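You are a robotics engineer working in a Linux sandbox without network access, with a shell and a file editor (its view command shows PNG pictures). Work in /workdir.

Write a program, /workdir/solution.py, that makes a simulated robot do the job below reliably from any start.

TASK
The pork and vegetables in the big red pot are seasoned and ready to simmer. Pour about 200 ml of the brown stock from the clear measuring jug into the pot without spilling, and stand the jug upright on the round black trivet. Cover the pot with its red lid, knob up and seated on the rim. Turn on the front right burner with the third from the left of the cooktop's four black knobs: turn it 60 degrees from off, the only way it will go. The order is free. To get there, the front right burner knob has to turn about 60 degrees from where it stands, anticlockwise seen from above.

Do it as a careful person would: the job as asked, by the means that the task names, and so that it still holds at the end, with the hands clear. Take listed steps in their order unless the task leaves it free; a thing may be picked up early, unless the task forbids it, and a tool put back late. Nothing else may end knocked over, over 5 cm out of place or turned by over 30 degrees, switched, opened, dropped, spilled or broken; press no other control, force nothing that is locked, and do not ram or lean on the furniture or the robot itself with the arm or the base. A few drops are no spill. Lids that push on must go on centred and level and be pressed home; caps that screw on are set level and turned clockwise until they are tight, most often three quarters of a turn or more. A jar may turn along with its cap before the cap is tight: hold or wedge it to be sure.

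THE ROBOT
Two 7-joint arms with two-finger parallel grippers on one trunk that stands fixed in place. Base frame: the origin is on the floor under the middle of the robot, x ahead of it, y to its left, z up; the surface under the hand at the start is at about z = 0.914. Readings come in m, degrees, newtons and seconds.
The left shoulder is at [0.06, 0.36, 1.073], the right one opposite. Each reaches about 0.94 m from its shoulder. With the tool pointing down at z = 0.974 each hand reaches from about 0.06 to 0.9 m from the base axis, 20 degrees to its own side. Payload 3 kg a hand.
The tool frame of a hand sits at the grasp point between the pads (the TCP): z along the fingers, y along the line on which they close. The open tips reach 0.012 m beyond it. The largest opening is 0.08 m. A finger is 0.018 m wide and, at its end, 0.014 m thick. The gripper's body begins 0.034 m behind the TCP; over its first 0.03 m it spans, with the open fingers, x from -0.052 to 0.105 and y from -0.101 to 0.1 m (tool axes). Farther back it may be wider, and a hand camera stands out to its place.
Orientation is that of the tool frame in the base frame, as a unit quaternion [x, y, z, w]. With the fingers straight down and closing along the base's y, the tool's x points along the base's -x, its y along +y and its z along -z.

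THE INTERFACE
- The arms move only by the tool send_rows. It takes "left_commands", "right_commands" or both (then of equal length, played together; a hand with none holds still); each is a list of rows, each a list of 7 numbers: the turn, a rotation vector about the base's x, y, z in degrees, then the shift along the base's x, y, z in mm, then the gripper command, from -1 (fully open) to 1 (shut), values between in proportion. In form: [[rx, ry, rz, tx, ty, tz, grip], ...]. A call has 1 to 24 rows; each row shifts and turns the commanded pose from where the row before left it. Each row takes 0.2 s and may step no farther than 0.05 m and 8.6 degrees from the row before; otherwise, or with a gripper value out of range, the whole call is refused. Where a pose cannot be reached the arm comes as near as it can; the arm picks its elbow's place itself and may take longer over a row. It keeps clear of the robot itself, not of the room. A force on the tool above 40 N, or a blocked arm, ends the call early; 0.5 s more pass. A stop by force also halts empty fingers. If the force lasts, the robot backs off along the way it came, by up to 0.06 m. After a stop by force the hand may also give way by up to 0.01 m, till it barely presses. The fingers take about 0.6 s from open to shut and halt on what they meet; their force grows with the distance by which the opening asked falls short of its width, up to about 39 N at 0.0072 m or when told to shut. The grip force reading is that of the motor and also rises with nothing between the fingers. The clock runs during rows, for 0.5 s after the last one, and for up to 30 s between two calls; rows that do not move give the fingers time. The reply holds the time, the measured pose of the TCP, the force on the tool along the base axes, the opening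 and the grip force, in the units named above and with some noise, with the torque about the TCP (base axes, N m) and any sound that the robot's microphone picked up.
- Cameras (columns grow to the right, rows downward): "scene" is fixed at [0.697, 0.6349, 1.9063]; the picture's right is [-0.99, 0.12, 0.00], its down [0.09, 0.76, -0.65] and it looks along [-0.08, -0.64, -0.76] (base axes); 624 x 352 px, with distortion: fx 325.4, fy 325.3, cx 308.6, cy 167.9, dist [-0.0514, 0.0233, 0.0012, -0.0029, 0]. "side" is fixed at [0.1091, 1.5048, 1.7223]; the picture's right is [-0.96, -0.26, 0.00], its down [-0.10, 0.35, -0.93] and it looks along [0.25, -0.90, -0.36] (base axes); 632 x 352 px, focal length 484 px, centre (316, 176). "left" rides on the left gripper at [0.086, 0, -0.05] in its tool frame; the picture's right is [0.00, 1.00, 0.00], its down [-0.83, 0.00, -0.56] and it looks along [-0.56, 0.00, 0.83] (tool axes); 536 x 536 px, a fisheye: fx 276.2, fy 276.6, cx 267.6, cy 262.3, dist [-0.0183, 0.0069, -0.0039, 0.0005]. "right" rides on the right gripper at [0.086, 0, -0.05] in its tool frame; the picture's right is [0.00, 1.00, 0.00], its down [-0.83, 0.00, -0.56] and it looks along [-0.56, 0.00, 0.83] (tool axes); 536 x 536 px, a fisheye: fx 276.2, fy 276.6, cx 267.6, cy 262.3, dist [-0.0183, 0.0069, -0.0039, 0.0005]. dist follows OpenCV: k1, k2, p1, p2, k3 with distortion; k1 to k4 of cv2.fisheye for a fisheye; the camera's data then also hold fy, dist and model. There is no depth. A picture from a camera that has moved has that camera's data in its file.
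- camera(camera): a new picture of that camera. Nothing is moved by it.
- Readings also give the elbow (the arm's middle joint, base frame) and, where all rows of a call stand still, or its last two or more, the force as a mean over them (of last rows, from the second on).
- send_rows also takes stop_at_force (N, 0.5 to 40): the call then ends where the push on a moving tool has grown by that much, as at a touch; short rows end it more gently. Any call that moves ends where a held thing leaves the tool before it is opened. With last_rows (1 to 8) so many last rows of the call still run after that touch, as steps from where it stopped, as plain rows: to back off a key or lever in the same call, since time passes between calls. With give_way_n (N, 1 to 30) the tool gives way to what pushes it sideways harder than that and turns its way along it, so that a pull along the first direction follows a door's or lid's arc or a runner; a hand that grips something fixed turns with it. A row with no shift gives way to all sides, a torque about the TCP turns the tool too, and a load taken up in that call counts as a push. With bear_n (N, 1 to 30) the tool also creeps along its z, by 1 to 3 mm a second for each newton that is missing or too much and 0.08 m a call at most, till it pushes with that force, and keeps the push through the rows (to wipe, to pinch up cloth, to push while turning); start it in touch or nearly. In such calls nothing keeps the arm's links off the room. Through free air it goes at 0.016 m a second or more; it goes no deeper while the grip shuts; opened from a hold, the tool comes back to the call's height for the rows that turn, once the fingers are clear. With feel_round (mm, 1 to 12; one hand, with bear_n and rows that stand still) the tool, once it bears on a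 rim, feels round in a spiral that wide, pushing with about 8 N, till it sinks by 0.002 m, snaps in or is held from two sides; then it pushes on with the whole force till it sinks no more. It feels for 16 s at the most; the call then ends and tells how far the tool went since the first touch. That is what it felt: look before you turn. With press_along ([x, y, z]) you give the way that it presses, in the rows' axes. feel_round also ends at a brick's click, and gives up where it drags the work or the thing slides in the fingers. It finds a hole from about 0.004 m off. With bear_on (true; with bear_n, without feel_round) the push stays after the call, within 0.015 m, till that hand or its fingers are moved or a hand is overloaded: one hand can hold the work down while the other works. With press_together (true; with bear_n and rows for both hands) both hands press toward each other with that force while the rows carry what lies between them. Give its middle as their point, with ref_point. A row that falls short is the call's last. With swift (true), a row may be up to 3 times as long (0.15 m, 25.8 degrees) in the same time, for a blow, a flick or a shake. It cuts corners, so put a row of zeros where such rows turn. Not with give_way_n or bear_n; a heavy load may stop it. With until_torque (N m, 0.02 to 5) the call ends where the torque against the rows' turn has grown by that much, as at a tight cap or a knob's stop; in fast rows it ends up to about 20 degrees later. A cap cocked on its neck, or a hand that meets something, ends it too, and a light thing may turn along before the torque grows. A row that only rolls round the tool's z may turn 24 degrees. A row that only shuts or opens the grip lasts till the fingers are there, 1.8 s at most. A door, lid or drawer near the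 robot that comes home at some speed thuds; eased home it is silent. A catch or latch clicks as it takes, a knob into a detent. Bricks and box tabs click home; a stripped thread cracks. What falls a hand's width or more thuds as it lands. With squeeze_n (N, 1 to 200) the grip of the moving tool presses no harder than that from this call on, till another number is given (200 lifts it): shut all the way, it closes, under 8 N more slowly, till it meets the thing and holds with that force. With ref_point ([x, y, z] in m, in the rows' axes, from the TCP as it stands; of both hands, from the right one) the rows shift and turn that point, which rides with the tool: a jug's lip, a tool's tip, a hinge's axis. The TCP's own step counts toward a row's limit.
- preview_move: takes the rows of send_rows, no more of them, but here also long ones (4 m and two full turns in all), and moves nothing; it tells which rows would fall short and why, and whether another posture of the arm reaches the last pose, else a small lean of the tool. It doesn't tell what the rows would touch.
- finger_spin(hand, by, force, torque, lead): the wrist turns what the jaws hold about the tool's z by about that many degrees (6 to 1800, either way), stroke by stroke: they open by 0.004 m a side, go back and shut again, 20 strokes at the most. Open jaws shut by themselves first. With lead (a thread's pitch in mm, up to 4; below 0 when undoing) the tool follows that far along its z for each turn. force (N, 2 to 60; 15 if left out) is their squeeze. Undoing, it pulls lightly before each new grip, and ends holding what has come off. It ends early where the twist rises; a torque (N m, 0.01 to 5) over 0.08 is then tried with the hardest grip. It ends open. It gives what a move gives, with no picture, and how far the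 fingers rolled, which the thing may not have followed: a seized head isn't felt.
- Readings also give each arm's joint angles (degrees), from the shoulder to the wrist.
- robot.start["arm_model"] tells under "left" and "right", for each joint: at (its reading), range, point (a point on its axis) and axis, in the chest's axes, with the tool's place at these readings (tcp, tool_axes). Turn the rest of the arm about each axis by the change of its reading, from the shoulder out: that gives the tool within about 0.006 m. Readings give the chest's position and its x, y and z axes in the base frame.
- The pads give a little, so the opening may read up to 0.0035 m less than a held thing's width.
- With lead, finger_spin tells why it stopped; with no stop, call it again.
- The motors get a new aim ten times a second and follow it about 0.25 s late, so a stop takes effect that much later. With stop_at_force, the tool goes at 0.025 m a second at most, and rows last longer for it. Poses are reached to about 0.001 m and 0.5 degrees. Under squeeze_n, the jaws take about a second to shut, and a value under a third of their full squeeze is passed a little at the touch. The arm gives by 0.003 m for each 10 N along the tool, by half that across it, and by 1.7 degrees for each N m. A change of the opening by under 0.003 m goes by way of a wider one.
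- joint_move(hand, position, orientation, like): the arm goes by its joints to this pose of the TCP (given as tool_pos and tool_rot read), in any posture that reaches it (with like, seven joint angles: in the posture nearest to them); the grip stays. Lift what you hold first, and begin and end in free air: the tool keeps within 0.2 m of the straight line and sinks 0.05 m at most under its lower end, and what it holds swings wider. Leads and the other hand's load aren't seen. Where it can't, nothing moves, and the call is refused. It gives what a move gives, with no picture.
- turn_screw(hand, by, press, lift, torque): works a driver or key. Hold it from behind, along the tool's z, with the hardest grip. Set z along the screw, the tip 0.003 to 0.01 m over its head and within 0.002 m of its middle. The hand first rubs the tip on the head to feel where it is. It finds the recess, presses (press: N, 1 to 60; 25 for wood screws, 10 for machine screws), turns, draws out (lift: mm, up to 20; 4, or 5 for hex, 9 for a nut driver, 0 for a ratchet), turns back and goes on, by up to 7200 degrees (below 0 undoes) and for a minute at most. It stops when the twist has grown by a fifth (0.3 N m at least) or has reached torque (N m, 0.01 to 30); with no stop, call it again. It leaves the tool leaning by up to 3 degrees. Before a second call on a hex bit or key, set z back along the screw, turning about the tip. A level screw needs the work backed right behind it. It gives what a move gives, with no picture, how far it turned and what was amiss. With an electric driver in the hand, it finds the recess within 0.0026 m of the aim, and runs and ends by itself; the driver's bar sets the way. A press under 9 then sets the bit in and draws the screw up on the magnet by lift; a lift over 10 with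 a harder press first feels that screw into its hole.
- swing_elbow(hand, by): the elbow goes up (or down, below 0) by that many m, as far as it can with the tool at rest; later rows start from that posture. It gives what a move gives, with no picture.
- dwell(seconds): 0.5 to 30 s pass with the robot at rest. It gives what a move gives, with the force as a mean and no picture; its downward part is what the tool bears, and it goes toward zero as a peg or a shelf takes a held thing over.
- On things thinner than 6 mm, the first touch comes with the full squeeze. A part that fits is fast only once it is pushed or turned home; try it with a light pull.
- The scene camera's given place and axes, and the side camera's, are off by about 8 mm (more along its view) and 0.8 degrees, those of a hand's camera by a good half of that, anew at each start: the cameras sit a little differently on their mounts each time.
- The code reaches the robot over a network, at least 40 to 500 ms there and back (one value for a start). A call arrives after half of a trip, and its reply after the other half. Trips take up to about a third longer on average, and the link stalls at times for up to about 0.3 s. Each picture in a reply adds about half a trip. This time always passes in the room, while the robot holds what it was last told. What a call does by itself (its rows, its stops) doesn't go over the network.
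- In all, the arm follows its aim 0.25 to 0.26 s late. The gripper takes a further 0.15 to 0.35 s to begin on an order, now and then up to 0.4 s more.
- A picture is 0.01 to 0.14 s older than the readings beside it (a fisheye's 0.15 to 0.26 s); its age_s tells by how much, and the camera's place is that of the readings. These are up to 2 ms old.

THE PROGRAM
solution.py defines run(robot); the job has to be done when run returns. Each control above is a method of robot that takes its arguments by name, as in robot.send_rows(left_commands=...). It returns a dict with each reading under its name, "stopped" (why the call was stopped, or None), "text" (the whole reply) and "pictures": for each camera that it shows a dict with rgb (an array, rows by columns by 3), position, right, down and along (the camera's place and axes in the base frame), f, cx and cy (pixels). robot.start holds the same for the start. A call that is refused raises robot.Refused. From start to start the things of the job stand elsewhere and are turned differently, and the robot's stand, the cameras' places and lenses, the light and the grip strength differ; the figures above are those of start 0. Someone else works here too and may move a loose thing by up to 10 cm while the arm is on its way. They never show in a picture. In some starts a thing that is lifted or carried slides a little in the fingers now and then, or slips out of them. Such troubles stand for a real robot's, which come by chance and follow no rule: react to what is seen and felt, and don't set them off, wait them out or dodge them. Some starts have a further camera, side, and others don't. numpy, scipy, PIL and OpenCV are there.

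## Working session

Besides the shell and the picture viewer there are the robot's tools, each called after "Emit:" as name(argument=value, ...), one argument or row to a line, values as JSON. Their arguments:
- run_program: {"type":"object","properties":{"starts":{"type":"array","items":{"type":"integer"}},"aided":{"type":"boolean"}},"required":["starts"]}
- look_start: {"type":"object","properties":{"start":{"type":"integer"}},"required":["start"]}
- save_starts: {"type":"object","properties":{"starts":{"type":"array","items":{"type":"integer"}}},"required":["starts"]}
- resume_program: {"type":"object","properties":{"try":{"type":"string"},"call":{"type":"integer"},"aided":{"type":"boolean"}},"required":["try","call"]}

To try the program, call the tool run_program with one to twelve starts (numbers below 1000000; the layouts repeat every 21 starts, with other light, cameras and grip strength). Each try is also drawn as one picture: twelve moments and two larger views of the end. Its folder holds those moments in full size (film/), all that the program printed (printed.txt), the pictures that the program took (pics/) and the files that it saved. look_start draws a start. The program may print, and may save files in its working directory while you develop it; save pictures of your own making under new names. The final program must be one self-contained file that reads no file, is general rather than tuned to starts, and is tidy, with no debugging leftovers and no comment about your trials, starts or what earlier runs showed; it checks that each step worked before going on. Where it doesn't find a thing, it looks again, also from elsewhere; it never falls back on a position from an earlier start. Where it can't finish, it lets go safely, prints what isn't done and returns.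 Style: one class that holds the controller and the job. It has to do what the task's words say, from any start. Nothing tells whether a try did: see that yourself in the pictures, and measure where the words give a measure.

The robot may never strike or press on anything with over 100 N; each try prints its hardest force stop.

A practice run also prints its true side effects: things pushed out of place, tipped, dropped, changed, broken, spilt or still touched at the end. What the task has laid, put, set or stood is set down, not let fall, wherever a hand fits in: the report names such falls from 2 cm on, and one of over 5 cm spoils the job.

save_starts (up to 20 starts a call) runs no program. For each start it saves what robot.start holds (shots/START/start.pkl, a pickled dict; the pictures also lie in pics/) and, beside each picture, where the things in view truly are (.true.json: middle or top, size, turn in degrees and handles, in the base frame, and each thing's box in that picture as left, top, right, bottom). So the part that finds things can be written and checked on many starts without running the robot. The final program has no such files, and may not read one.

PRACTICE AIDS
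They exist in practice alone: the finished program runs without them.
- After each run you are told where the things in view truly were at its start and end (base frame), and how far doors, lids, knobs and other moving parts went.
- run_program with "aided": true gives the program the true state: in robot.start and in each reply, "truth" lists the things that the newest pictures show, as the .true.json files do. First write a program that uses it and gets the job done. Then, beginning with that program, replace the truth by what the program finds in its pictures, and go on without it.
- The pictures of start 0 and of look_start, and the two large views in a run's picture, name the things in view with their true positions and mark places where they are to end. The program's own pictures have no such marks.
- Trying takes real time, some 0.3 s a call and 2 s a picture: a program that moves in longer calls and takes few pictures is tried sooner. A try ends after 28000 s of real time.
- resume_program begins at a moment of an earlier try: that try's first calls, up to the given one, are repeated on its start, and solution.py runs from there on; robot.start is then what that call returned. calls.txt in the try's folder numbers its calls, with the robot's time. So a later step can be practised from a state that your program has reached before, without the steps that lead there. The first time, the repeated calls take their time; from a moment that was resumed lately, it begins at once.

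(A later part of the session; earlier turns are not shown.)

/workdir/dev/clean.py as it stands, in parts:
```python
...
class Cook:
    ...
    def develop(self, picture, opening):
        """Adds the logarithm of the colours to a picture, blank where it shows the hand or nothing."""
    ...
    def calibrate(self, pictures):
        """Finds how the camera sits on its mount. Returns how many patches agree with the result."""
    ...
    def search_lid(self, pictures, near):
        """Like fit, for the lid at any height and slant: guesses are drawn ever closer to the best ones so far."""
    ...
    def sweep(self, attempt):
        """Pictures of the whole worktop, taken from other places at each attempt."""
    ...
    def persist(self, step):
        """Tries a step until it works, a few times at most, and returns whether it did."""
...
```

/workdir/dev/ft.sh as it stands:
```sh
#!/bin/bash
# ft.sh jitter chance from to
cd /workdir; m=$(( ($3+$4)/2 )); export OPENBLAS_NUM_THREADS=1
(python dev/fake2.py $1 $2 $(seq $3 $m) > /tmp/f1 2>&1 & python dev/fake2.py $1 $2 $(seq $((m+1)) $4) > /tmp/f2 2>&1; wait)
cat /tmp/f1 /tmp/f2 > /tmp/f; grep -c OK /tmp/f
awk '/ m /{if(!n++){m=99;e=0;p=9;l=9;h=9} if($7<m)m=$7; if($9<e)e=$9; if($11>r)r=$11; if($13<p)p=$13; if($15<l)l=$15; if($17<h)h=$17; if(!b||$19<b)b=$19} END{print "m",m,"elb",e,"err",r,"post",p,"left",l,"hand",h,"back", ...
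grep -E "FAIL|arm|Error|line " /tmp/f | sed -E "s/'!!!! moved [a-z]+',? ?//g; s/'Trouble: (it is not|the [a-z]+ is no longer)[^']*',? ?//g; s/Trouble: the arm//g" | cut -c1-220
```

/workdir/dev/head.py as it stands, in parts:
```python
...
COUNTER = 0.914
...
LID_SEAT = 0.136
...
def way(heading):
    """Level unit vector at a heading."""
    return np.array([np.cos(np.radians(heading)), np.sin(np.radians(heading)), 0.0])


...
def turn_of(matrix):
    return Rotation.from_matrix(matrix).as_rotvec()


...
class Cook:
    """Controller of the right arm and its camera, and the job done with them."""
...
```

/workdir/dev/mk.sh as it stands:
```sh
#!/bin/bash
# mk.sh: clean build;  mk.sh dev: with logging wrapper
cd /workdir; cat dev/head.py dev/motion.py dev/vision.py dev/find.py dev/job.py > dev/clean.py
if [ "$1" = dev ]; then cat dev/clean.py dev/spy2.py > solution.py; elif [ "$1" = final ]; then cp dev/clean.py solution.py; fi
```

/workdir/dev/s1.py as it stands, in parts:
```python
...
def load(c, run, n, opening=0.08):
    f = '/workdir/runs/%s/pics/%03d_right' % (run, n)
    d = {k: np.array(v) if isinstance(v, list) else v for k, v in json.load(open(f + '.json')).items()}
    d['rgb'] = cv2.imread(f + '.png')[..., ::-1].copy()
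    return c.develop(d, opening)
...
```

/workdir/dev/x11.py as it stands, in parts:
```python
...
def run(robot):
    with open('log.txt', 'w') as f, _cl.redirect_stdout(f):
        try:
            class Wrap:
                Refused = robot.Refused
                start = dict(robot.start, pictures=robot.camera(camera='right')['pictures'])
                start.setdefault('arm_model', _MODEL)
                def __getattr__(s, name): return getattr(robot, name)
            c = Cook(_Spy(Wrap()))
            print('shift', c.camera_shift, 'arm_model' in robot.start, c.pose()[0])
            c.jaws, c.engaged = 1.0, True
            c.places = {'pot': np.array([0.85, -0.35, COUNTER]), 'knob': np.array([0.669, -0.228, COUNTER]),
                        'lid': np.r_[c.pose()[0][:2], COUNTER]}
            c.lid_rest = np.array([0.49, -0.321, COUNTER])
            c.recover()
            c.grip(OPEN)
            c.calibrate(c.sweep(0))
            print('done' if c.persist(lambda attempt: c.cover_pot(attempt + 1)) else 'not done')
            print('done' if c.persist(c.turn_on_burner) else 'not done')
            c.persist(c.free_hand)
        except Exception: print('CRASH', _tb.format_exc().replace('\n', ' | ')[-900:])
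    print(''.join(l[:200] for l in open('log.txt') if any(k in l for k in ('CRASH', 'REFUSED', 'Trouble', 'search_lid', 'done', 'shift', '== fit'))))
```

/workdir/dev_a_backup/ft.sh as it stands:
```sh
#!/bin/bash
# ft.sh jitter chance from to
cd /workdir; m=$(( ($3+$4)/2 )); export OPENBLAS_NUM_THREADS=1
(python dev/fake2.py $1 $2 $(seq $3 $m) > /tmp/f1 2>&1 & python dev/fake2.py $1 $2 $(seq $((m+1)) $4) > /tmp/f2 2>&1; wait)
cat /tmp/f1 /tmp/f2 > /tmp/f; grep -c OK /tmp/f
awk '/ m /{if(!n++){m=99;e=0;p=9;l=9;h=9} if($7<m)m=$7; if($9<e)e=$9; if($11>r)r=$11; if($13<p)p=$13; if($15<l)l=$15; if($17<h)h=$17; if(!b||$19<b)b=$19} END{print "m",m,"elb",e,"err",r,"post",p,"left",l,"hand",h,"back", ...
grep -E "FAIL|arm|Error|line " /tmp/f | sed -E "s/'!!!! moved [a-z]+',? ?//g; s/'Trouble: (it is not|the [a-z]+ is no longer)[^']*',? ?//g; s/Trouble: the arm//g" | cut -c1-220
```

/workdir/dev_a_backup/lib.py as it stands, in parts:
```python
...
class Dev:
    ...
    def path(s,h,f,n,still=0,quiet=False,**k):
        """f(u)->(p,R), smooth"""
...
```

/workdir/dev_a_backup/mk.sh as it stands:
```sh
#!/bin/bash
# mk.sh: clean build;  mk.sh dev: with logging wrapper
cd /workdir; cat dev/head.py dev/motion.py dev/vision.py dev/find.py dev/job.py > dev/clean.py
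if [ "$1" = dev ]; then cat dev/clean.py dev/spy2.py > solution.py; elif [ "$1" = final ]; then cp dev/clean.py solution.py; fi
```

Emit:
resume_program(
  try="029_start621",
  call=173,
)

```text
start 621: the program ran to its end; ended at 430 s after 71 calls; force stops 0; side effects: none; picture: runs/030_start621/film.png
truly, at the start (base frame, m): stock jug middle [0.473, -0.07, 0.986], turned 80.0 degrees; cast iron pot middle [0.85, -0.35, 0.999], turned -98.0 degrees; trivet middle [0.437, 0.239, 0.923], turned 95.0 degrees; pot lid middle [0.49, -0.321, 0.948], turned -90.0 degrees; red pot rim top [0.85, -0.35, 1.054], turned -90.0 degrees; front right burner knob middle [0.669, -0.228, 0.925], turned to 0.0 degrees (shut 0.0, open 150.0); saucepan lid middle [0.815, 0.036, 1.059], turned 45.0 degrees; front left burner knob middle [0.669, 0.057, 0.925], turned to 0.0 degrees (shut 0.0, open 150.0); rear left burner knob middle [0.669, 0.157, 0.925], turned to 0.0 degrees (shut 0.0, open 150.0); coarse salt cap middle [0.685, 0.29, 0.989], turned -78.0 degrees; saucepan middle [0.874, 0.095, 0.993], turned 45.0 degrees; coarse salt jar middle [0.685, 0.29, 0.954], turned -78.0 degrees; pepper mill crank middle [0.815, 0.306, 1.047], turned to 0.0 degrees (shut 0.0, open 360.0); burner grate middle [0.815, 0.036, 0.929], turned -90.0 degrees
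truly, at the end (base frame, m): stock jug middle [0.419, 0.223, 1.004], turned -137.0 degrees; cast iron pot middle [0.85, -0.35, 0.999], turned -98.0 degrees; trivet middle [0.437, 0.239, 0.923], turned 95.0 degrees; pot lid middle [0.852, -0.352, 1.084], turned -20.0 degrees; red pot rim top [0.85, -0.35, 1.054], turned -90.0 degrees; front right burner knob middle [0.669, -0.228, 0.925], turned to 58.8 degrees (shut 0.0, open 150.0); rear right burner knob middle [0.669, -0.328, 0.925], turned to 0.0 degrees (shut 0.0, open 150.0); wooden spatula middle [0.789, -0.152, 0.923], turned 3.0 degrees; saucepan lid middle [0.815, 0.036, 1.059], turned 45.0 degrees; front left burner knob middle [0.669, 0.057, 0.925], turned to 0.0 degrees (shut 0.0, open 150.0)
truly, parts that move: front right burner knob turns from 0 (shut) to 150 (open) degrees: 0 at the start, 0 to 58.8 on the way, 58.8 at the end; front left burner knob turns from 0 (shut) to 150 (open) degrees: 0 at the start, 0 to 0 on the way, 0 at the end; rear left burner knob turns from 0 (shut) to 150 (open) degrees: 0 at the start, 0 to 0 on the way, 0 at the end; pepper mill crank turns from 0 (shut) to 360 (open) degrees: 0 at the start, 0 to 0 on the way, 0 at the end; rear right burner knob turns from 0 (shut) to 150 (open) degrees: 0 at the start, 0 to 0 on the way, 0 at the end; oven mode dial turns from 0 (shut) to 270 (open) degrees: 0 at the start, 0 to 0 on the way, 0 at the end; oven temperature dial turns from 0 (shut) to 260 (open) degrees: 0 at the start, 0 to 0 on the way, 0 at the end; top drawer slides from 0 (shut) to 475 (open) mm: 0 at the start, 0 to 0 on the way, 0 at the end
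shift [ 0.00030288  0.00186855 -0.00020035] True [ 0.6334 -0.3061  1.175 ]
   == fit search_lid [0.6554, -0.3144, 0.993] tilt [ -6.5 -37.4] agree 0.85
   == search_lid [] [[0.6554, -0.3144, 0.993], '..', 0.85] 
   == fit confirm [0.6545, -0.314, 0.993] tilt [ -6.5 -37.4] agree 0.92
   == fit look_over_lid [0.5966, -0.3003, 1.1038] tilt [-1.3 -2.4] agree 0.44
   == fit look_over_lid [0.5912, -0.2996, 1.1048] tilt [-0.8  2.7] agree 0.96
   == fit look_over_lid [0.5912, -0.2996, 1.1048] tilt [-0.8  2.7] agree 0.96
   == fit confirm [0.8497, -0.3506, 0.914] tilt [ 0. -0.] agree 0.71
   == fit cover_pot [0.8511, -0.3528, 1.0501] tilt [0.  0.2] agree 0.94
done
done
```

View /workdir/runs/030_start621/film.png

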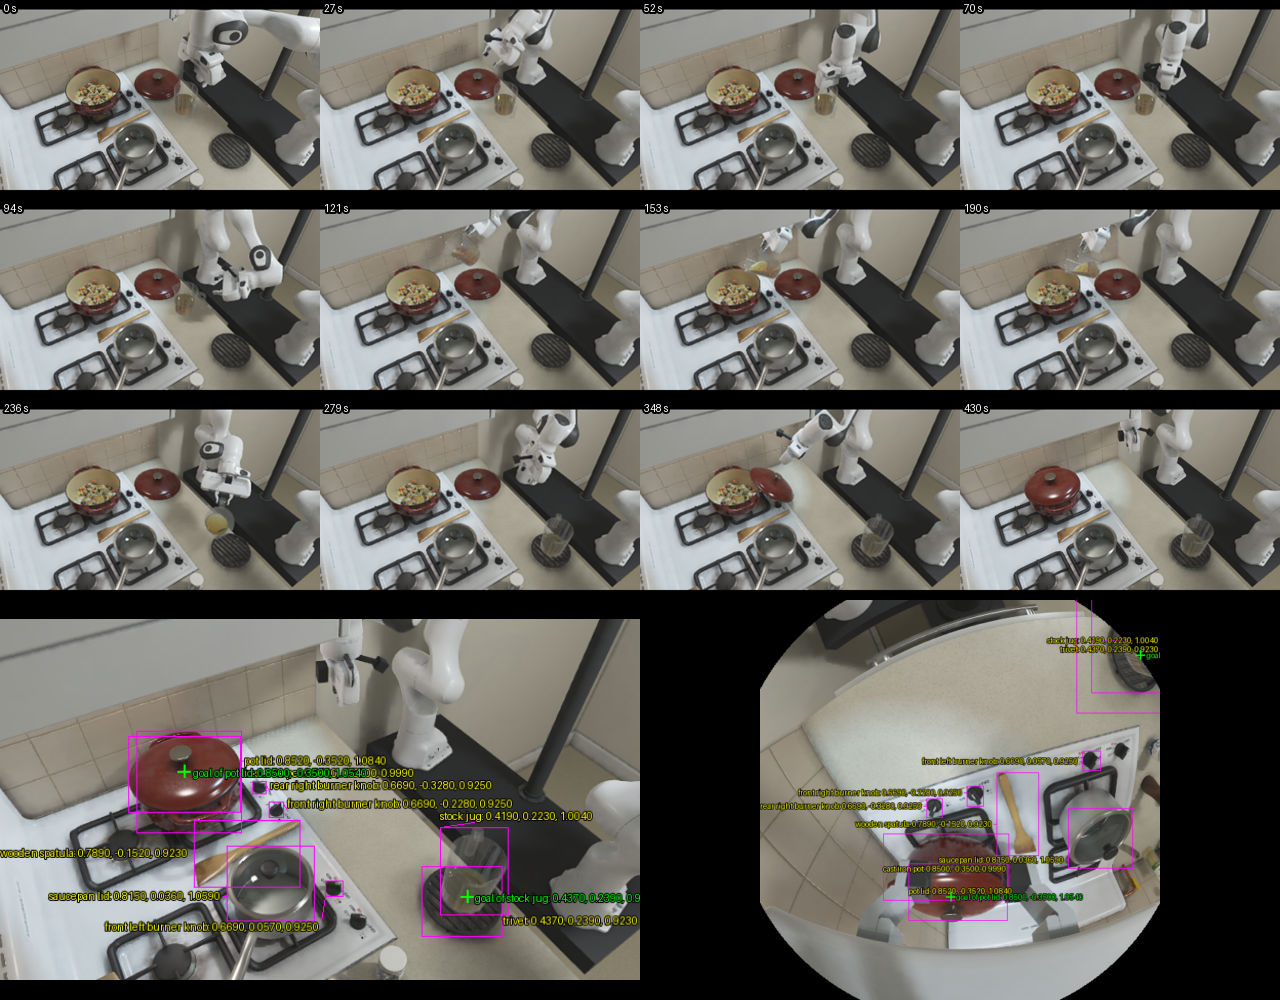

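```bash
cd /workdir && dev/mk.sh final; sed -n '/search_lid/,/turn_on_burner/p' runs/030_start621/log.txt | cut -c1-190 | head -50
cat > dev/s2.py <<'EOF'
import sys, glob, pickle, numpy as np
sys.path.insert(0, '/workdir/dev')
from s1 import *
rng = np.random.default_rng(2)
def snap(c, f):
    d = pickle.load(open(f, 'rb')); c.mount, c.camera_shift = d['mount'], d['shift']
    return c.develop(d, d['opening']), d['places']
for run in sorted(glob.glob('/workdir/runs/02[24]_*')):
    fs = sorted(glob.glob(run + '/snap_*.pkl'))
    if not fs: continue
    c = Cook(R); out = []
    ends = [i for i, f in enumerate(fs) if f.endswith('cover_pot.pkl')]
    over = [i for i, f in enumerate(fs) if 'look_over_lid' in f]
    if not over or not ends: continue
    for sel, key, z in ([0, over[0] - 2], 'lid', COUNTER), ([ends[-1], ends[-1] + 1], 'pot', COUNTER + LID_SEAT):
        if key == 'lid': sel = [3, over[0] - 2]
        P = [snap(c, fs[i]) for i in sel if i < len(fs)]
        true = np.r_[P[-1][1][key][:2], z]
        for off in 0.04, 0.12:
            foot, axes, agree = c.search_lid([p[0] for p in P], np.r_[true[:2], COUNTER + 0.08] + off * way(rng.uniform(0, 360)))
            out.append('%s %s t%.1f a%.2f' % (key, (1000 * (foot - true)).round().astype(int), np.degrees(np.linalg.norm(turn_of(axes))), agree))
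    print(run[-3:], ' | '.join(out))
EOF
OPENBLAS_NUM_THREADS=1 python3 dev/s2.py
```

```text
   == fit search_lid [0.6554, -0.3144, 0.993] tilt [ -6.5 -37.4] agree 0.85
   == search_lid [] [[0.6554, -0.3144, 0.993], '..', 0.85] 
>> take_lid []
#27 347.5  104+3 join 0.5855 -0.2645 1.1990 F [0.4, 0.5, 0.8] M [0.04, 0.01, 0.03] mF  g 0.0 w 0.0795 q [  9 -11  12 118 -40  69 -90] elb -0.341   
#28 349.1  108+3 join 0.5809 -0.2668 1.1521 F [0.0, 0.5, -0.2] M [-0.02, -0.01, -0.02] mF  g 0.0 w 0.0795 q [  9  -5  18 122 -57  78 -65] elb -0.326   
#29 350.6  110+2 join 0.5765 -0.2698 1.1044 F [0.1, -0.9, -0.7] M [0.03, -0.02, -0.02] mF  g 0.0 w 0.0795 q [  9  -7  19 135 -78  69 -41] elb -0.330   
#30 352.3  113+3 join 0.5722 -0.2726 1.0567 F [-0.3, 0.0, -0.2] M [0.0, 0.02, 0.02] mF  g 0.0 w 0.0795 q [   9   -2   20  143 -102   75  -13] elb -0.321   
>> confirm ['lid']
#31 353.5  116+2 dwel 0.5724 -0.2724 1.0571 F [0.4, 0.4, 0.4] M [0.01, -0.02, 0.02] mF [-0.06, 0.21, -0.12] g 0.0 w 0.0795 q [   9   -2   20  143 -101   75  -14] elb -0.321   
    snap_07_confirm
   == fit confirm [0.6545, -0.314, 0.993] tilt [ -6.5 -37.4] agree 0.92
#33 357.5  120+7 send 0.6194 -0.3076 1.0383 F [-0.9, 0.2, 0.2] M [-0.01, -0.01, -0.02] mF  g 0.1 w 0.0795 q [   5    5   17  138 -109   73  -12] elb -0.325   
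#34 359.3  127+43 send 0.6196 -0.3076 1.0388 F [0.0, -0.2, 3.0] M [0.02, 0.07, 0.01] mF [-0.27, -0.12, 1.36] g 27.1 w 0.0539 q [   5    5   17  138 -109   73  -12] elb -0.324   
#35 362.9  169+142 send 0.6198 -0.3028 1.1186 F [-0.2, 0.1, -15.8] M [0.0, 0.33, -0.01] mF  g 27.1 w 0.0539 q [   5   -4   16  137 -104   68  -22] elb -0.333   
#36 364.5  312+5 dwel 0.6199 -0.3027 1.1185 F [0.1, 0.0, -17.6] M [0.03, 0.3, 0.02] mF [0.09, 0.03, -16.58] g 26.7 w 0.0539 q [   5   -4   16  137 -104   68  -22] elb -0.333   
   == weigh [] [16.58, -0.2223] 
#37 368.0  316+9 send 0.6204 -0.2773 1.1671 F [-0.3, 0.1, -16.6] M [-0.04, -0.06, -0.04] mF  g 26.9 w 0.0535 q [  7  -8  13 124 -62  60 -77] elb -0.335   
#38 369.4  326+6 join 0.6207 -0.2772 1.1666 F [0.3, -0.1, -17.1] M [-0.01, 0.0, 0.03] mF  g 26.3 w 0.0535 q [  0  -8  20 124 -61  58 -76] elb -0.331   
#39 373.4  332+7 send 0.5953 -0.2997 1.1671 F [0.4, -0.3, -18.4] M [0.0, -0.06, -0.02] mF  g 26.3 w 0.0531 q [  -2  -20    4  142  -65   11 -107] elb -0.355   
#40 374.7  339+3 dwel 0.5954 -0.2996 1.1672 F [0.9, -0.3, -16.0] M [0.01, -0.01, 0.01] mF [0.14, -0.05, -16.23] g 25.9 w 0.0531 q [  -2  -20    4  142  -65   11 -107] elb -0.355   
    snap_08_look_over_lid
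   == fit look_over_lid [0.5966, -0.3003, 1.1038] tilt [-1.3 -2.4] agree 0.44
   == fit look_over_lid [0.5912, -0.2996, 1.1048] tilt [-0.8  2.7] agree 0.96
   == fit look_over_lid [0.5912, -0.2996, 1.1048] tilt [-0.8  2.7] agree 0.96
   == candidates [] [[0.517, [0.8499, -0.3507, 0.914]], [0.038, [0.8995, -0.2946, 0.914]], [0.031, [0.763, -0.2923, 0.914]]] 
#42 376.9  346+4 join 0.5957 -0.2993 1.1671 F [-1.3, 0.2, -17.2] M [0.05, 0.01, 0.02] mF  g 26.1 w 0.0531 q [   7  -20   -4  141  -69   14 -104] elb -0.370   
#43 380.2  350+7 send 0.7620 -0.3332 1.1442 F [-0.5, 1.2, -16.3] M [0.0, 0.01, -0.01] mF  g 26.7 w 0.0531 q [   3   10   -6  112  -73    7 -101] elb -0.362   
>> confirm ['pot']
#44 381.6  356+3 dwel 0.7620 -0.3336 1.1440 F [0.3, -0.7, -16.8] M [-0.03, 0.0, 0.0] mF [0.01, 0.17, -16.48] g 25.9 w 0.0531 q [   3   10   -6  112  -73    7 -101] elb -0.362   
    snap_09_confirm
   == fit confirm [0.8497, -0.3506, 0.914] tilt [ 0. -0.] agree 0.71
>> set_down_lid []
#46 384.2  363+6 send 0.8514 -0.3516 1.1270 F [-0.5, 0.8, -16.5] M [0.03, 0.0, 0.01] mF  g 26.4 w 0.0531 q [  -2   25   -1   94  -59    7 -116] elb -0.373   
#47 386.6  369+52 send 0.8513 -0.3519 1.1126 F [-0.3, 0.8, -15.4] M [-0.06, -0.02, -0.03] mF  g 26.3 w 0.0531 q [  -1   26   -3   94  -62    6 -113] elb -0.369  stopped in row 8 (right hand)
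#48 388.8  420+38 send 0.8516 -0.3521 1.1117 F [0.0, 0.0, 0.4] M [-0.03, 0.0, -0.02] mF [0.09, -0.23, -2.84] g 0.1 w 0.0799 q [  -1   27   -4   94  -62    6 -112] elb -0.368   
#49 390.9  459+7 send 0.7841 -0.3397 1.1554 F [-0.2, 0.8, -0.2] M [-0.01, 0.02, 0.02] mF  g 0.2 w 0.0799 q [   1   12   -4  108  -65    7 -109] elb -0.365   
#50 392.2  465+2 dwel 0.7843 -0.3399 1.1551 F [0.0, -0.1, 0.2] M [0.01, 0.01, 0.05] mF [-0.04, 0.05, 0.02] g 0.0 w 0.0799 q [   1   13   -4  108  -65    7 -109] elb -0.362   
    snap_10_cover_pot
   == fit cover_pot [0.8511, -0.3528, 1.0501] tilt [0.  0.2] agree 0.94
done
>> turn_on_burner [0]
501 lid [ 20 -16   1] t0.1 a0.95 | lid [ 20 -16   1] t0.1 a0.95 | pot [ 4 -4 -9] t2.2 a0.84 | pot [128  76 -70] t104.1 a0.09
514 lid [ 22 -50   0] t0.1 a0.88 | lid [ 22 -50   0] t0.1 a0.88 | pot [-2 -2  0] t1.9 a0.81 | pot [ 138  105 -134] t104.8 a0.14
527 lid [  2 -71   1] t0.2 a0.90 | lid [  2 -71   1] t0.2 a0.90 | pot [-1 -2  1] t2.2 a0.83 | pot [ 128   82 -104] t101.9 a0.09
528 lid [-13 -34  -1] t0.1 a0.79 | lid [-13 -34  -1] t0.1 a0.79 | pot [-1 -2  0] t2.2 a0.84 | pot [-1 -2  0] t2.2 a0.84
531 lid [  0 -60   0] t0.2 a0.98 | lid [  0 -60   0] t0.2 a0.98 | pot [-3  5 -5] t2.3 a0.89 | pot [  74  113 -171] t78.8 a0.04
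532 lid [-28 -68  -1] t0.1 a0.89 | lid [-28 -68  -1] t0.1 a0.89 | pot [ 4 -5 -7] t3.0 a0.78 | pot [-3 -3  4] t2.8 a0.76
533 lid [  9 -14   0] t0.3 a0.85 | lid [  9 -14   0] t0.3 a0.85 | pot [ 149   91 -199] t85.0 a0.09 | pot [-1 -2  0] t2.3 a0.85
538 lid [  2 -77  -1] t0.2 a0.88 | lid [  2 -77  -1] t0.2 a0.88 | pot [  3  -6 -10] t2.0 a0.87 | pot [-2 -2 -1] t2.4 a0.83
540 lid [  9 -75   0] t0.2 a0.99 | lid [  9 -75   0] t0.2 a0.99 | pot [  3  -5 -10] t2.5 a0.81 | pot [ 210    1 -117] t121.9 a0.11
```

```bash
cd /workdir && grep "== calibrate" runs/030_start621/log.txt; python3 - <<'EOF'
import pickle
m = pickle.load(open('/workdir/runs/030_start621/snap_07_confirm.pkl', 'rb'))['mount']
s = open('/workdir/dev/x11.py').read()
s = s.replace("            c.calibrate(c.sweep(0))\n", """            c.mount = np.array(%r)
            real = c.confirm
            def off(name, *a):
                if name == 'pot': c.confirm = real
                return real(name, *a) + (name == 'pot') * np.array([-0.035, 0.02, 0.0])
            c.confirm = off
""" % m.tolist())
s = s.replace("            print('done' if c.persist(c.turn_on_burner) else 'not done')\n            c.persist(c.free_hand)\n", "")
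open('/workdir/dev/x12.py', 'w').write(s)
EOF
tail -26 dev/x12.py | cut -c1-160; cat dev/clean.py dev/spy2.py dev/x12.py > solution.py; python3 -c "import ast;ast.parse(open('solution.py').read())"
```

```text
   == calibrate [] 717 [-0.0031, -0.0011, -0.0019, -0.007, -0.0018, -0.0009]
_MODEL = {'left': {'at': [29.68, -0.9, 7.68, 82.73, 0.11, 98.16, 37.36], 'range': [[-164.0, 164.0], [-99.0, 99.0], [-164.0, 164.0], [6.0, 174.0], [-164.0, 164.0
def run(robot):
    with open('log.txt', 'w') as f, _cl.redirect_stdout(f):
        try:
            class Wrap:
                Refused = robot.Refused
                start = dict(robot.start, pictures=robot.camera(camera='right')['pictures'])
                start.setdefault('arm_model', _MODEL)
                def __getattr__(s, name): return getattr(robot, name)
            c = Cook(_Spy(Wrap()))
            print('shift', c.camera_shift, 'arm_model' in robot.start, c.pose()[0])
            c.jaws, c.engaged = 1.0, True
            c.places = {'pot': np.array([0.85, -0.35, COUNTER]), 'knob': np.array([0.669, -0.228, COUNTER]),
                        'lid': np.r_[c.pose()[0][:2], COUNTER]}
            c.lid_rest = np.array([0.49, -0.321, COUNTER])
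            c.recover()
            c.grip(OPEN)
            c.mount = np.array([-0.00308160812669587, -0.0011128746802179462, -0.0019233607626201062, -0.006957757569794672, -0.0017746578088437396, -0.00092308
            real = c.confirm
            def off(name, *a):
                if name == 'pot': c.confirm = real
                return real(name, *a) + (name == 'pot') * np.array([-0.035, 0.02, 0.0])
            c.confirm = off
            print('done' if c.persist(lambda attempt: c.cover_pot(attempt + 1)) else 'not done')
        except Exception: print('CRASH', _tb.format_exc().replace('\n', ' | ')[-900:])
    print(''.join(l[:200] for l in open('log.txt') if any(k in l for k in ('CRASH', 'REFUSED', 'Trouble', 'search_lid', 'done', 'shift', '== fit'))))
```

Emit:
resume_program(
  try="029_start621",
  call=173,
)

```text
start 621: the program ran to its end; ended at 423 s after 70 calls; force stops 0; side effects: none; picture: runs/031_start621/film.png
truly, at the start (base frame, m): stock jug middle [0.473, -0.07, 0.986], turned 80.0 degrees; cast iron pot middle [0.85, -0.35, 0.999], turned -98.0 degrees; trivet middle [0.437, 0.239, 0.923], turned 95.0 degrees; pot lid middle [0.49, -0.321, 0.948], turned -90.0 degrees; red pot rim top [0.85, -0.35, 1.054], turned -90.0 degrees; front right burner knob middle [0.669, -0.228, 0.925], turned to 0.0 degrees (shut 0.0, open 150.0); saucepan lid middle [0.815, 0.036, 1.059], turned 45.0 degrees; front left burner knob middle [0.669, 0.057, 0.925], turned to 0.0 degrees (shut 0.0, open 150.0); rear left burner knob middle [0.669, 0.157, 0.925], turned to 0.0 degrees (shut 0.0, open 150.0); coarse salt cap middle [0.685, 0.29, 0.989], turned -78.0 degrees; saucepan middle [0.874, 0.095, 0.993], turned 45.0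 degrees; coarse salt jar middle [0.685, 0.29, 0.954], turned -78.0 degrees; pepper mill crank middle [0.815, 0.306, 1.047], turned to 0.0 degrees (shut 0.0, open 360.0); burner grate middle [0.815, 0.036, 0.929], turned -90.0 degrees
truly, at the end (base frame, m): stock jug middle [0.419, 0.223, 1.004], turned -137.0 degrees; cast iron pot middle [0.85, -0.35, 0.999], turned -98.0 degrees; trivet middle [0.437, 0.239, 0.923], turned 95.0 degrees; pot lid middle [0.85, -0.35, 1.084], turned -21.0 degrees; red pot rim top [0.85, -0.35, 1.054], turned -90.0 degrees; front right burner knob middle [0.669, -0.228, 0.925], turned to 0.0 degrees (shut 0.0, open 150.0); burner cap middle [0.815, -0.33, 0.925], turned -90.0 degrees; burner grate middle [0.815, -0.33, 0.929], turned -90.0 degrees; burner head middle [0.815, -0.33, 0.916], turned -90.0 degrees; rear right burner knob middle [0.669, -0.328, 0.925], turned to 0.0 degrees (shut 0.0, open 150.0); wooden spatula middle [0.789, -0.152, 0.923], turned 3.0 degrees; burner cap middle [1.053, -0.33, 0.925], turned -90.0 degrees; burner grate middle [1.053, -0.33, 0.929], turned -90.0 degrees; burner head middle [1.053, -0.33, 0.916], turned -90.0 degrees; saucepan lid middle [0.815, 0.036, 1.059], turned 45.0 degrees; saucepan middle [0.874, 0.095, 0.993], turned 45.0 degrees
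truly, parts that move: front right burner knob turns from 0 (shut) to 150 (open) degrees: 0 at the start, 0 to 0 on the way, 0 at the end; front left burner knob turns from 0 (shut) to 150 (open) degrees: 0 at the start, 0 to 0 on the way, 0 at the end; rear left burner knob turns from 0 (shut) to 150 (open) degrees: 0 at the start, 0 to 0 on the way, 0 at the end; pepper mill crank turns from 0 (shut) to 360 (open) degrees: 0 at the start, 0 to 0 on the way, 0 at the end; rear right burner knob turns from 0 (shut) to 150 (open) degrees: 0 at the start, 0 to 0 on the way, 0 at the end
shift [ 0.00030288  0.00186855 -0.00020035] True [ 0.6334 -0.3061  1.175 ]
   == fit search_lid [0.6556, -0.3141, 0.9938] tilt [ -6.5 -37.5] agree 0.86
   == search_lid [] [[0.6556, -0.3141, 0.9938], '..', 0.856] 
   == fit confirm [0.6536, -0.3136, 0.9938] tilt [ -6.5 -37.5] agree 0.81
   == fit look_over_lid [0.5968, -0.3002, 1.1033] tilt [-1.1 -2.9] agree 0.46
   == fit look_over_lid [0.5913, -0.3001, 1.1032] tilt [-0.8  2.4] agree 0.97
   == fit look_over_lid [0.5913, -0.3001, 1.1032] tilt [-0.9  2.4] agree 0.97
   == fit confirm [0.8501, -0.3508, 0.914] tilt [-0.  0.] agree 0.74
   == fit cover_pot [0.8159, -0.3324, 1.0544] tilt [0.  0.1] agree 0.86
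Trouble: the lid is not seated on the rim.
   == fit search_lid [0.8157, -0.3322, 1.0547] tilt [ 0.1 -0.1] agree 0.82
   == search_lid [] [[0.8157, -0.3322, 1.0547], '..', 0.821] 
   == fit confirm [0.8159, -0.3322, 1.0547] tilt [ 0.1 -0.1] agree 0.84
   == fit look_over_lid [0.52, -0.281, 1.1096] tilt [-0.  -0.1] agree 0.89
   == fit look_over_lid [0.52, -0.2811, 1.1096] tilt [-0.  -0.1] agree 0.89
   == fit look_over_lid [0.5203, -0.2799, 1.1065] tilt [1.2 0.3] agree 0.74
   == fit confirm [0.8499, -0.3509, 0.914] tilt [ 0. -0.] agree 0.71
   == fit cover_pot [0.8494, -0.3507, 1.05] tilt [0.  0.2] agree 0.91
done
```

```bash
cd /workdir && dev/mk.sh final && cp solution.py dev/final_b.py && diff dev/final_a.py solution.py; awk 'length>120' solution.py; python3 -m pyflakes solution.py 2>/dev/null; grep -nE "open\(|truth|pickle|_Spy" solution.py; dev/ft.sh 0 0 0 9; cmp solution.py dev/final_b.py && echo final_b in place
```

```text
15a16
> LEVEL = np.eye(3)
68a70,73
> # Circles on and around the lid: radius, height, and whether red shows there (1) or not (-1).
> LID_PATTERN = [(0.020, 0.066, -1), (0.036, 0.060, 1), (0.085, 0.028, 1), (0.128, 0.012, 1), (0.141, 0.008, -1),
>                (0.165, 0.008, -1)]
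> 
139c144,145
<         self.held = ORIGIN, np.eye(3)   # its foot and axes in the tool frame
---
>         self.held = ORIGIN, LEVEL       # its foot and axes in the tool frame
>         self.lid_rest = None            # where the lid lay on the counter
554c560
<     def fit(self, pictures, rings, foot, loose=False):
---
>     def fit(self, pictures, rings, foot, slant=LEVEL, loose=False):
557c563,566
<         Unless it is loose, the thing is taken to stand level at the given height."""
---
>         Unless it is loose, the thing is taken to lie at the given height and slant."""
>         def lie(x):
>             return foot + x[:3], turned([x[3], x[4], 0]) @ slant
> 
559,560c568,569
<             axes = turned([x[3], x[4], 0])
<             places, ways = (rays[:, :3] - foot - x[:3]) @ axes, rays[:, 3:6] @ axes
---
>             base, axes = lie(x)
>             places, ways = (rays[:, :3] - base) @ axes, rays[:, 3:6] @ axes
567,568c576
<             found = [self.edge(picture, ring, foot + x[:3], turned([x[3], x[4], 0]), reach)
<                      for picture in pictures for ring in rings]
---
>             found = [self.edge(picture, ring, *lie(x), reach) for picture in pictures for ring in rings]
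571c579
<                 return foot, np.eye(3), 0.0
---
>                 return foot, slant, 0.0
573c581
<         return foot + x[:3], turned([x[3], x[4], 0]), (np.abs(misfit(x)[:-6]) < 0.0015).sum() / max(visible, 40)
---
>         return (*lie(x), (np.abs(misfit(x)[:-6]) < 0.0015).sum() / max(visible, 40))
585a594,611
>     def search_lid(self, pictures, near):
>         """Like fit, for the lid at any height and slant: guesses are drawn ever closer to the best ones so far."""
>         points = np.array([radius * way(angle) + height * UP
>                            for radius, height, _ in LID_PATTERN for angle in range(0, 360, 18)])
>         signs = np.repeat([sign for _, _, sign in LID_PATTERN], 20)
>         plain = [np.nanpercentile(picture['log'] @ RED, 30) for picture in pictures]
>         dice = np.random.default_rng(0)
>         middle, spread = np.r_[near, 0, 0], np.diag([0.08, 0.08, 0.05, 0.35, 0.35]) ** 2
>         for _ in range(20):
>             guesses = dice.multivariate_normal(middle, spread, 1200)
>             slants = Rotation.from_rotvec(np.pad(guesses[:, 3:], ((0, 0), (0, 1)))).as_matrix()
>             spots = guesses[:, None, :3] + points @ slants.transpose(0, 2, 1)
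>             score = sum(np.nan_to_num(np.clip(self.sample(picture, spots) @ RED - grey - 0.5, -0.25, 0.25)) @ signs
>                         for picture, grey in zip(pictures, plain))
>             best = guesses[np.argsort(score)[-60:]]
>             middle, spread = best.mean(0), 1.5 * np.cov(best.T)
>         return self.fit(pictures, RINGS['lid'], middle[:3], turned([*middle[3:], 0]), loose=True)
> 
664c690
<     def confirm(self, name):
---
>     def confirm(self, name, slant=LEVEL):
669c695
<         foot, _, agree = self.fit([self.look()], self.rings[name], place)
---
>         foot, _, agree = self.fit([self.look()], self.rings[name], place, slant)
697a724
>         self.lid_rest = self.places['lid']
891,892c918,933
<     def take_lid(self):
<         """Takes the lid by its knob and lifts it."""
---
>     def find_lid(self, attempt):
>         """Finds the lid and returns its slant. After a failed attempt it may lie on the pot or lean against it."""
>         self.places['lid'] = np.r_[self.places['lid'][:2], COUNTER]
>         if attempt:
>             self.grip(OPEN)
>             near = self.places['lid'] + 0.08 * UP
>             pictures = [self.view(near, 0.08 + 0.02 * attempt, 0.08, 0.3), self.view(near)]
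>             foot, slant, agree = self.search_lid(pictures, near)
>             if agree > 0.7:
>                 self.places['lid'] = foot
>                 return slant
>         self.seek('lid')
>         return LEVEL
> 
>     def take_lid(self, slant):
>         """Takes the lid by its knob, lifts it and brings it level."""
894,895c935,936
<             knob, rot = self.places['lid'] + LID_GRASP * UP, hand(heading, 55)
<             return [(knob - 0.05 * rot[:, 2] + 0.02 * UP, rot), (knob, rot), self.lid_raised(knob, rot)]
---
>             knob, rot = self.places['lid'] + LID_GRASP * axis, slant @ hand(heading, 55)
>             return [(knob - 0.05 * rot[:, 2] + 0.02 * axis, rot), (knob, rot), self.lid_raised(knob, slant.T @ rot)]
896a938
>         axis = slant[:, 2]
898,899d939
<         self.places['lid'] = np.r_[self.places['lid'][:2], COUNTER + on_pot * LID_SEAT]
<         self.seek('lid')
904c944
<         self.places['lid'] = self.confirm('lid')
---
>         self.places['lid'] = self.confirm('lid', slant)
906c946
<         self.hold(self.pose(), self.pose()[0] - LID_GRASP * UP, tipped(heading))
---
>         self.hold(self.pose(), self.pose()[0] - LID_GRASP * axis, slant @ tipped(heading))
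908c948
<         self.shift(0.02 * UP + 0.005 * way(90), step=0.006)
---
>         self.shift((0.02 + 0.1 * apart(axis, UP)) * UP + 0.005 * way(90), step=0.006)
912c952,953
<         self.lead(self.lid_raised(*self.pose()))
---
>         pos, rot = self.pose()
>         self.lead(self.lid_raised(pos, slant.T @ rot))
944c985
<             self.take_lid()
---
>             self.take_lid(self.find_lid(attempt))
1002c1043
<         """Puts what the hand carries back where it was taken from, and draws the hand away."""
---
>         """Puts what the hand carries back where it stood, and draws the hand away."""
1009c1050
<             foot = self.places['lid']
---
>             foot = self.lid_rest
10
m 14 elb -0.391 err 0.0002 post 0.138 left 0.226 hand 0.0306 back 0.146
final_b in place
```

Emit:
run_program(
  starts=[715,718,720,722],
)

```text
start 715: the program ran to its end; ended at 479 s after 273 calls; force stops 0; side effects: none; picture: runs/032_start715/film.png
truly, at the start (base frame, m): stock jug middle [0.461, -0.063, 0.986], turned -62.0 degrees; cast iron pot middle [0.85, -0.35, 0.999], turned -98.0 degrees; trivet middle [0.468, 0.365, 0.923], turned -92.0 degrees; pot lid middle [0.45, -0.341, 0.948], turned 3.0 degrees; red pot rim top [0.85, -0.35, 1.054], turned -90.0 degrees; front right burner knob middle [0.669, -0.228, 0.925], turned to 0.0 degrees (shut 0.0, open 150.0); rear right burner knob middle [0.669, -0.328, 0.925], turned to 0.0 degrees (shut 0.0, open 150.0)
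truly, at the end (base frame, m): stock jug middle [0.445, 0.352, 1.004], turned -150.0 degrees; cast iron pot middle [0.85, -0.35, 0.999], turned -98.0 degrees; trivet middle [0.468, 0.365, 0.923], turned -92.0 degrees; pot lid middle [0.851, -0.35, 1.084], turned 51.0 degrees; red pot rim top [0.85, -0.35, 1.054], turned -90.0 degrees; front right burner knob middle [0.669, -0.228, 0.925], turned to 59.7 degrees (shut 0.0, open 150.0); rear right burner knob middle [0.669, -0.328, 0.925], turned to 0.0 degrees (shut 0.0, open 150.0); wooden spatula middle [0.789, -0.152, 0.923], turned 3.0 degrees; saucepan lid middle [0.815, 0.036, 1.059], turned 45.0 degrees; front left burner knob middle [0.669, 0.057, 0.925], turned to 0.0 degrees (shut 0.0, open 150.0)
truly, parts that move: front right burner knob turns from 0 (shut) to 150 (open) degrees: 0 at the start, 0 to 59.7 on the way, 59.7 at the end; rear right burner knob turns from 0 (shut) to 150 (open) degrees: 0 at the start, 0 to 0 on the way, 0 at the end; front left burner knob turns from 0 (shut) to 150 (open) degrees: 0 at the start, 0 to 0 on the way, 0 at the end; rear left burner knob turns from 0 (shut) to 150 (open) degrees: 0 at the start, 0 to 0 on the way, 0 at the end; oven mode dial turns from 0 (shut) to 270 (open) degrees: 0 at the start, 0 to 0 on the way, 0 at the end; oven temperature dial turns from 0 (shut) to 260 (open) degrees: 0 at the start, 0 to 0 on the way, 0 at the end; pepper mill crank turns from 0 (shut) to 360 (open) degrees: 0 at the start, 0 to 0 on the way, 0 at the end; top drawer slides from 0 (shut) to 475 (open) mm: 0 at the start, 0 to 0 on the way, 0 at the end
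Poured 198 ml.
Trouble: the lid slipped out.
Trouble: the lid slipped out.
Trouble: the lid slipped out.
The job is done.

start 718: the program ran to its end; ended at 354 s after 214 calls; force stops 0; side effects: none; picture: runs/032_start718/film.png
truly, at the start (base frame, m): stock jug middle [0.525, -0.054, 0.986], turned 32.0 degrees; cast iron pot middle [0.95, -0.35, 0.999], turned -97.0 degrees; trivet middle [0.586, 0.322, 0.923], turned -140.0 degrees; pot lid middle [0.57, -0.39, 0.948], turned 3.0 degrees; red pot rim top [0.95, -0.35, 1.054], turned -90.0 degrees; front right burner knob middle [0.769, -0.228, 0.925], turned to 0.0 degrees (shut 0.0, open 150.0)
truly, at the end (base frame, m): stock jug middle [0.563, 0.316, 1.004], turned -168.0 degrees; cast iron pot middle [0.95, -0.35, 0.999], turned -97.0 degrees; trivet middle [0.586, 0.322, 0.923], turned -140.0 degrees; pot lid middle [0.951, -0.351, 1.084], turned 51.0 degrees; red pot rim top [0.95, -0.35, 1.054], turned -90.0 degrees; front right burner knob middle [0.769, -0.228, 0.925], turned to 59.7 degrees (shut 0.0, open 150.0); rear right burner knob middle [0.769, -0.328, 0.925], turned to 0.0 degrees (shut 0.0, open 150.0)
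truly, parts that move: front right burner knob turns from 0 (shut) to 150 (open) degrees: 0 at the start, 0 to 59.7 on the way, 59.7 at the end; rear right burner knob turns from 0 (shut) to 150 (open) degrees: 0 at the start, 0 to 0 on the way, 0 at the end; front left burner knob turns from 0 (shut) to 150 (open) degrees: 0 at the start, 0 to 0 on the way, 0 at the end; oven mode dial turns from 0 (shut) to 270 (open) degrees: 0 at the start, 0 to 0 on the way, 0 at the end; rear left burner knob turns from 0 (shut) to 150 (open) degrees: 0 at the start, 0 to 0 on the way, 0 at the end; oven temperature dial turns from 0 (shut) to 260 (open) degrees: 0 at the start, 0 to 0 on the way, 0 at the end; pepper mill crank turns from 0 (shut) to 360 (open) degrees: 0 at the start, 0 to 0 on the way, 0 at the end; top drawer slides from 0 (shut) to 475 (open) mm: 0 at the start, 0 to 0 on the way, 0 at the end
Poured 197 ml.
The job is done.

start 720: the program ran to its end; ended at 374 s after 216 calls; force stops 0; side effects: none; picture: runs/032_start720/film.png
truly, at the start (base frame, m): stock jug middle [0.437, -0.045, 0.986], turned -11.0 degrees; cast iron pot middle [0.85, -0.35, 0.999], turned -98.0 degrees; trivet middle [0.495, 0.334, 0.923], turned 99.0 degrees; pot lid middle [0.49, -0.321, 0.948], turned -90.0 degrees; red pot rim top [0.85, -0.35, 1.054], turned -90.0 degrees; front right burner knob middle [0.669, -0.228, 0.925], turned to 0.0 degrees (shut 0.0, open 150.0); coarse salt cap middle [0.685, 0.29, 0.989], turned -78.0 degrees; saucepan lid middle [0.815, 0.036, 1.059], turned 45.0 degrees; rear left burner knob middle [0.669, 0.157, 0.925], turned to 0.0 degrees (shut 0.0, open 150.0); pepper mill crank middle [0.815, 0.306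, 1.047], turned to 0.0 degrees (shut 0.0, open 360.0); front left burner knob middle [0.669, 0.057, 0.925], turned to 0.0 degrees (shut 0.0, open 150.0); coarse salt jar middle [0.685, 0.29, 0.954], turned -78.0 degrees; black pepper cap middle [0.675, 0.385, 0.995], turned -70.0 degrees; saucepan middle [0.874, 0.095, 0.993], turned 45.0 degrees
truly, at the end (base frame, m): stock jug middle [0.485, 0.327, 1.004], turned -152.0 degrees; cast iron pot middle [0.85, -0.35, 0.999], turned -98.0 degrees; trivet middle [0.495, 0.334, 0.923], turned 99.0 degrees; pot lid middle [0.852, -0.352, 1.084], turned -52.0 degrees; red pot rim top [0.85, -0.35, 1.054], turned -90.0 degrees; front right burner knob middle [0.669, -0.228, 0.925], turned to 60.0 degrees (shut 0.0, open 150.0); rear right burner knob middle [0.669, -0.328, 0.925], turned to 0.0 degrees (shut 0.0, open 150.0); wooden spatula middle [0.789, -0.152, 0.923], turned 3.0 degrees; saucepan lid middle [0.815, 0.036, 1.059], turned 45.0 degrees; front left burner knob middle [0.669, 0.057, 0.925], turned to 0.0 degrees (shut 0.0, open 150.0)
truly, parts that move: front right burner knob turns from 0 (shut) to 150 (open) degrees: 0 at the start, 0 to 60 on the way, 60 at the end; rear left burner knob turns from 0 (shut) to 150 (open) degrees: 0 at the start, 0 to 0 on the way, 0 at the end; pepper mill crank turns from 0 (shut) to 360 (open) degrees: 0 at the start, 0 to 0 on the way, 0 at the end; front left burner knob turns from 0 (shut) to 150 (open) degrees: 0 at the start, 0 to 0 on the way, 0 at the end; rear right burner knob turns from 0 (shut) to 150 (open) degrees: 0 at the start, 0 to 0 on the way, 0 at the end; oven mode dial turns from 0 (shut) to 270 (open) degrees: 0 at the start, 0 to 0 on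 the way, 0 at the end; oven temperature dial turns from 0 (shut) to 260 (open) degrees: 0 at the start, 0 to 0 on the way, 0 at the end; top drawer slides from 0 (shut) to 475 (open) mm: 0 at the start, 0 to 0 on the way, 0 at the end
Poured 195 ml.
The job is done.

start 722: the program ran to its end; ended at 332 s after 213 calls; force stops 0; side effects: none; picture: runs/032_start722/film.png
truly, at the start (base frame, m): stock jug middle [0.478, -0.058, 0.986], turned 4.0 degrees; cast iron pot middle [0.9, -0.4, 0.999], turned -98.0 degrees; trivet middle [0.516, 0.214, 0.923], turned 112.0 degrees; pot lid middle [0.534, -0.445, 0.948], turned 162.0 degrees; red pot rim top [0.9, -0.4, 1.054], turned -90.0 degrees; front right burner knob middle [0.719, -0.278, 0.925], turned to 0.0 degrees (shut 0.0, open 150.0)
truly, at the end (base frame, m): stock jug middle [0.504, 0.212, 1.004], turned -169.0 degrees; cast iron pot middle [0.9, -0.4, 0.999], turned -98.0 degrees; trivet middle [0.516, 0.214, 0.923], turned 112.0 degrees; pot lid middle [0.901, -0.399, 1.084], turned -148.0 degrees; red pot rim top [0.9, -0.4, 1.054], turned -90.0 degrees; front right burner knob middle [0.719, -0.278, 0.925], turned to 60.2 degrees (shut 0.0, open 150.0); rear right burner knob middle [0.719, -0.378, 0.925], turned to 0.0 degrees (shut 0.0, open 150.0); front left burner knob middle [0.719, 0.007, 0.925], turned to 0.0 degrees (shut 0.0, open 150.0)
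truly, parts that move: front right burner knob turns from 0 (shut) to 150 (open) degrees: 0 at the start, 0 to 60.2 on the way, 60.2 at the end; rear right burner knob turns from 0 (shut) to 150 (open) degrees: 0 at the start, 0 to 0 on the way, 0 at the end; front left burner knob turns from 0 (shut) to 150 (open) degrees: 0 at the start, 0 to 0 on the way, 0 at the end; rear left burner knob turns from 0 (shut) to 150 (open) degrees: 0 at the start, 0 to 0 on the way, 0 at the end; oven mode dial turns from 0 (shut) to 270 (open) degrees: 0 at the start, 0 to 0 on the way, 0 at the end; oven temperature dial turns from 0 (shut) to 260 (open) degrees: 0 at the start, 0 to 0 on the way, 0 at the end; pepper mill crank turns from 0 (shut) to 360 (open) degrees: 0 at the start, 0 to 0 on the way, 0 at the end; top drawer slides from 0 (shut) to 475 (open) mm: 0 at the start, 0 to 0 on the way, 0 at the end
Poured 200 ml.
The job is done.
```

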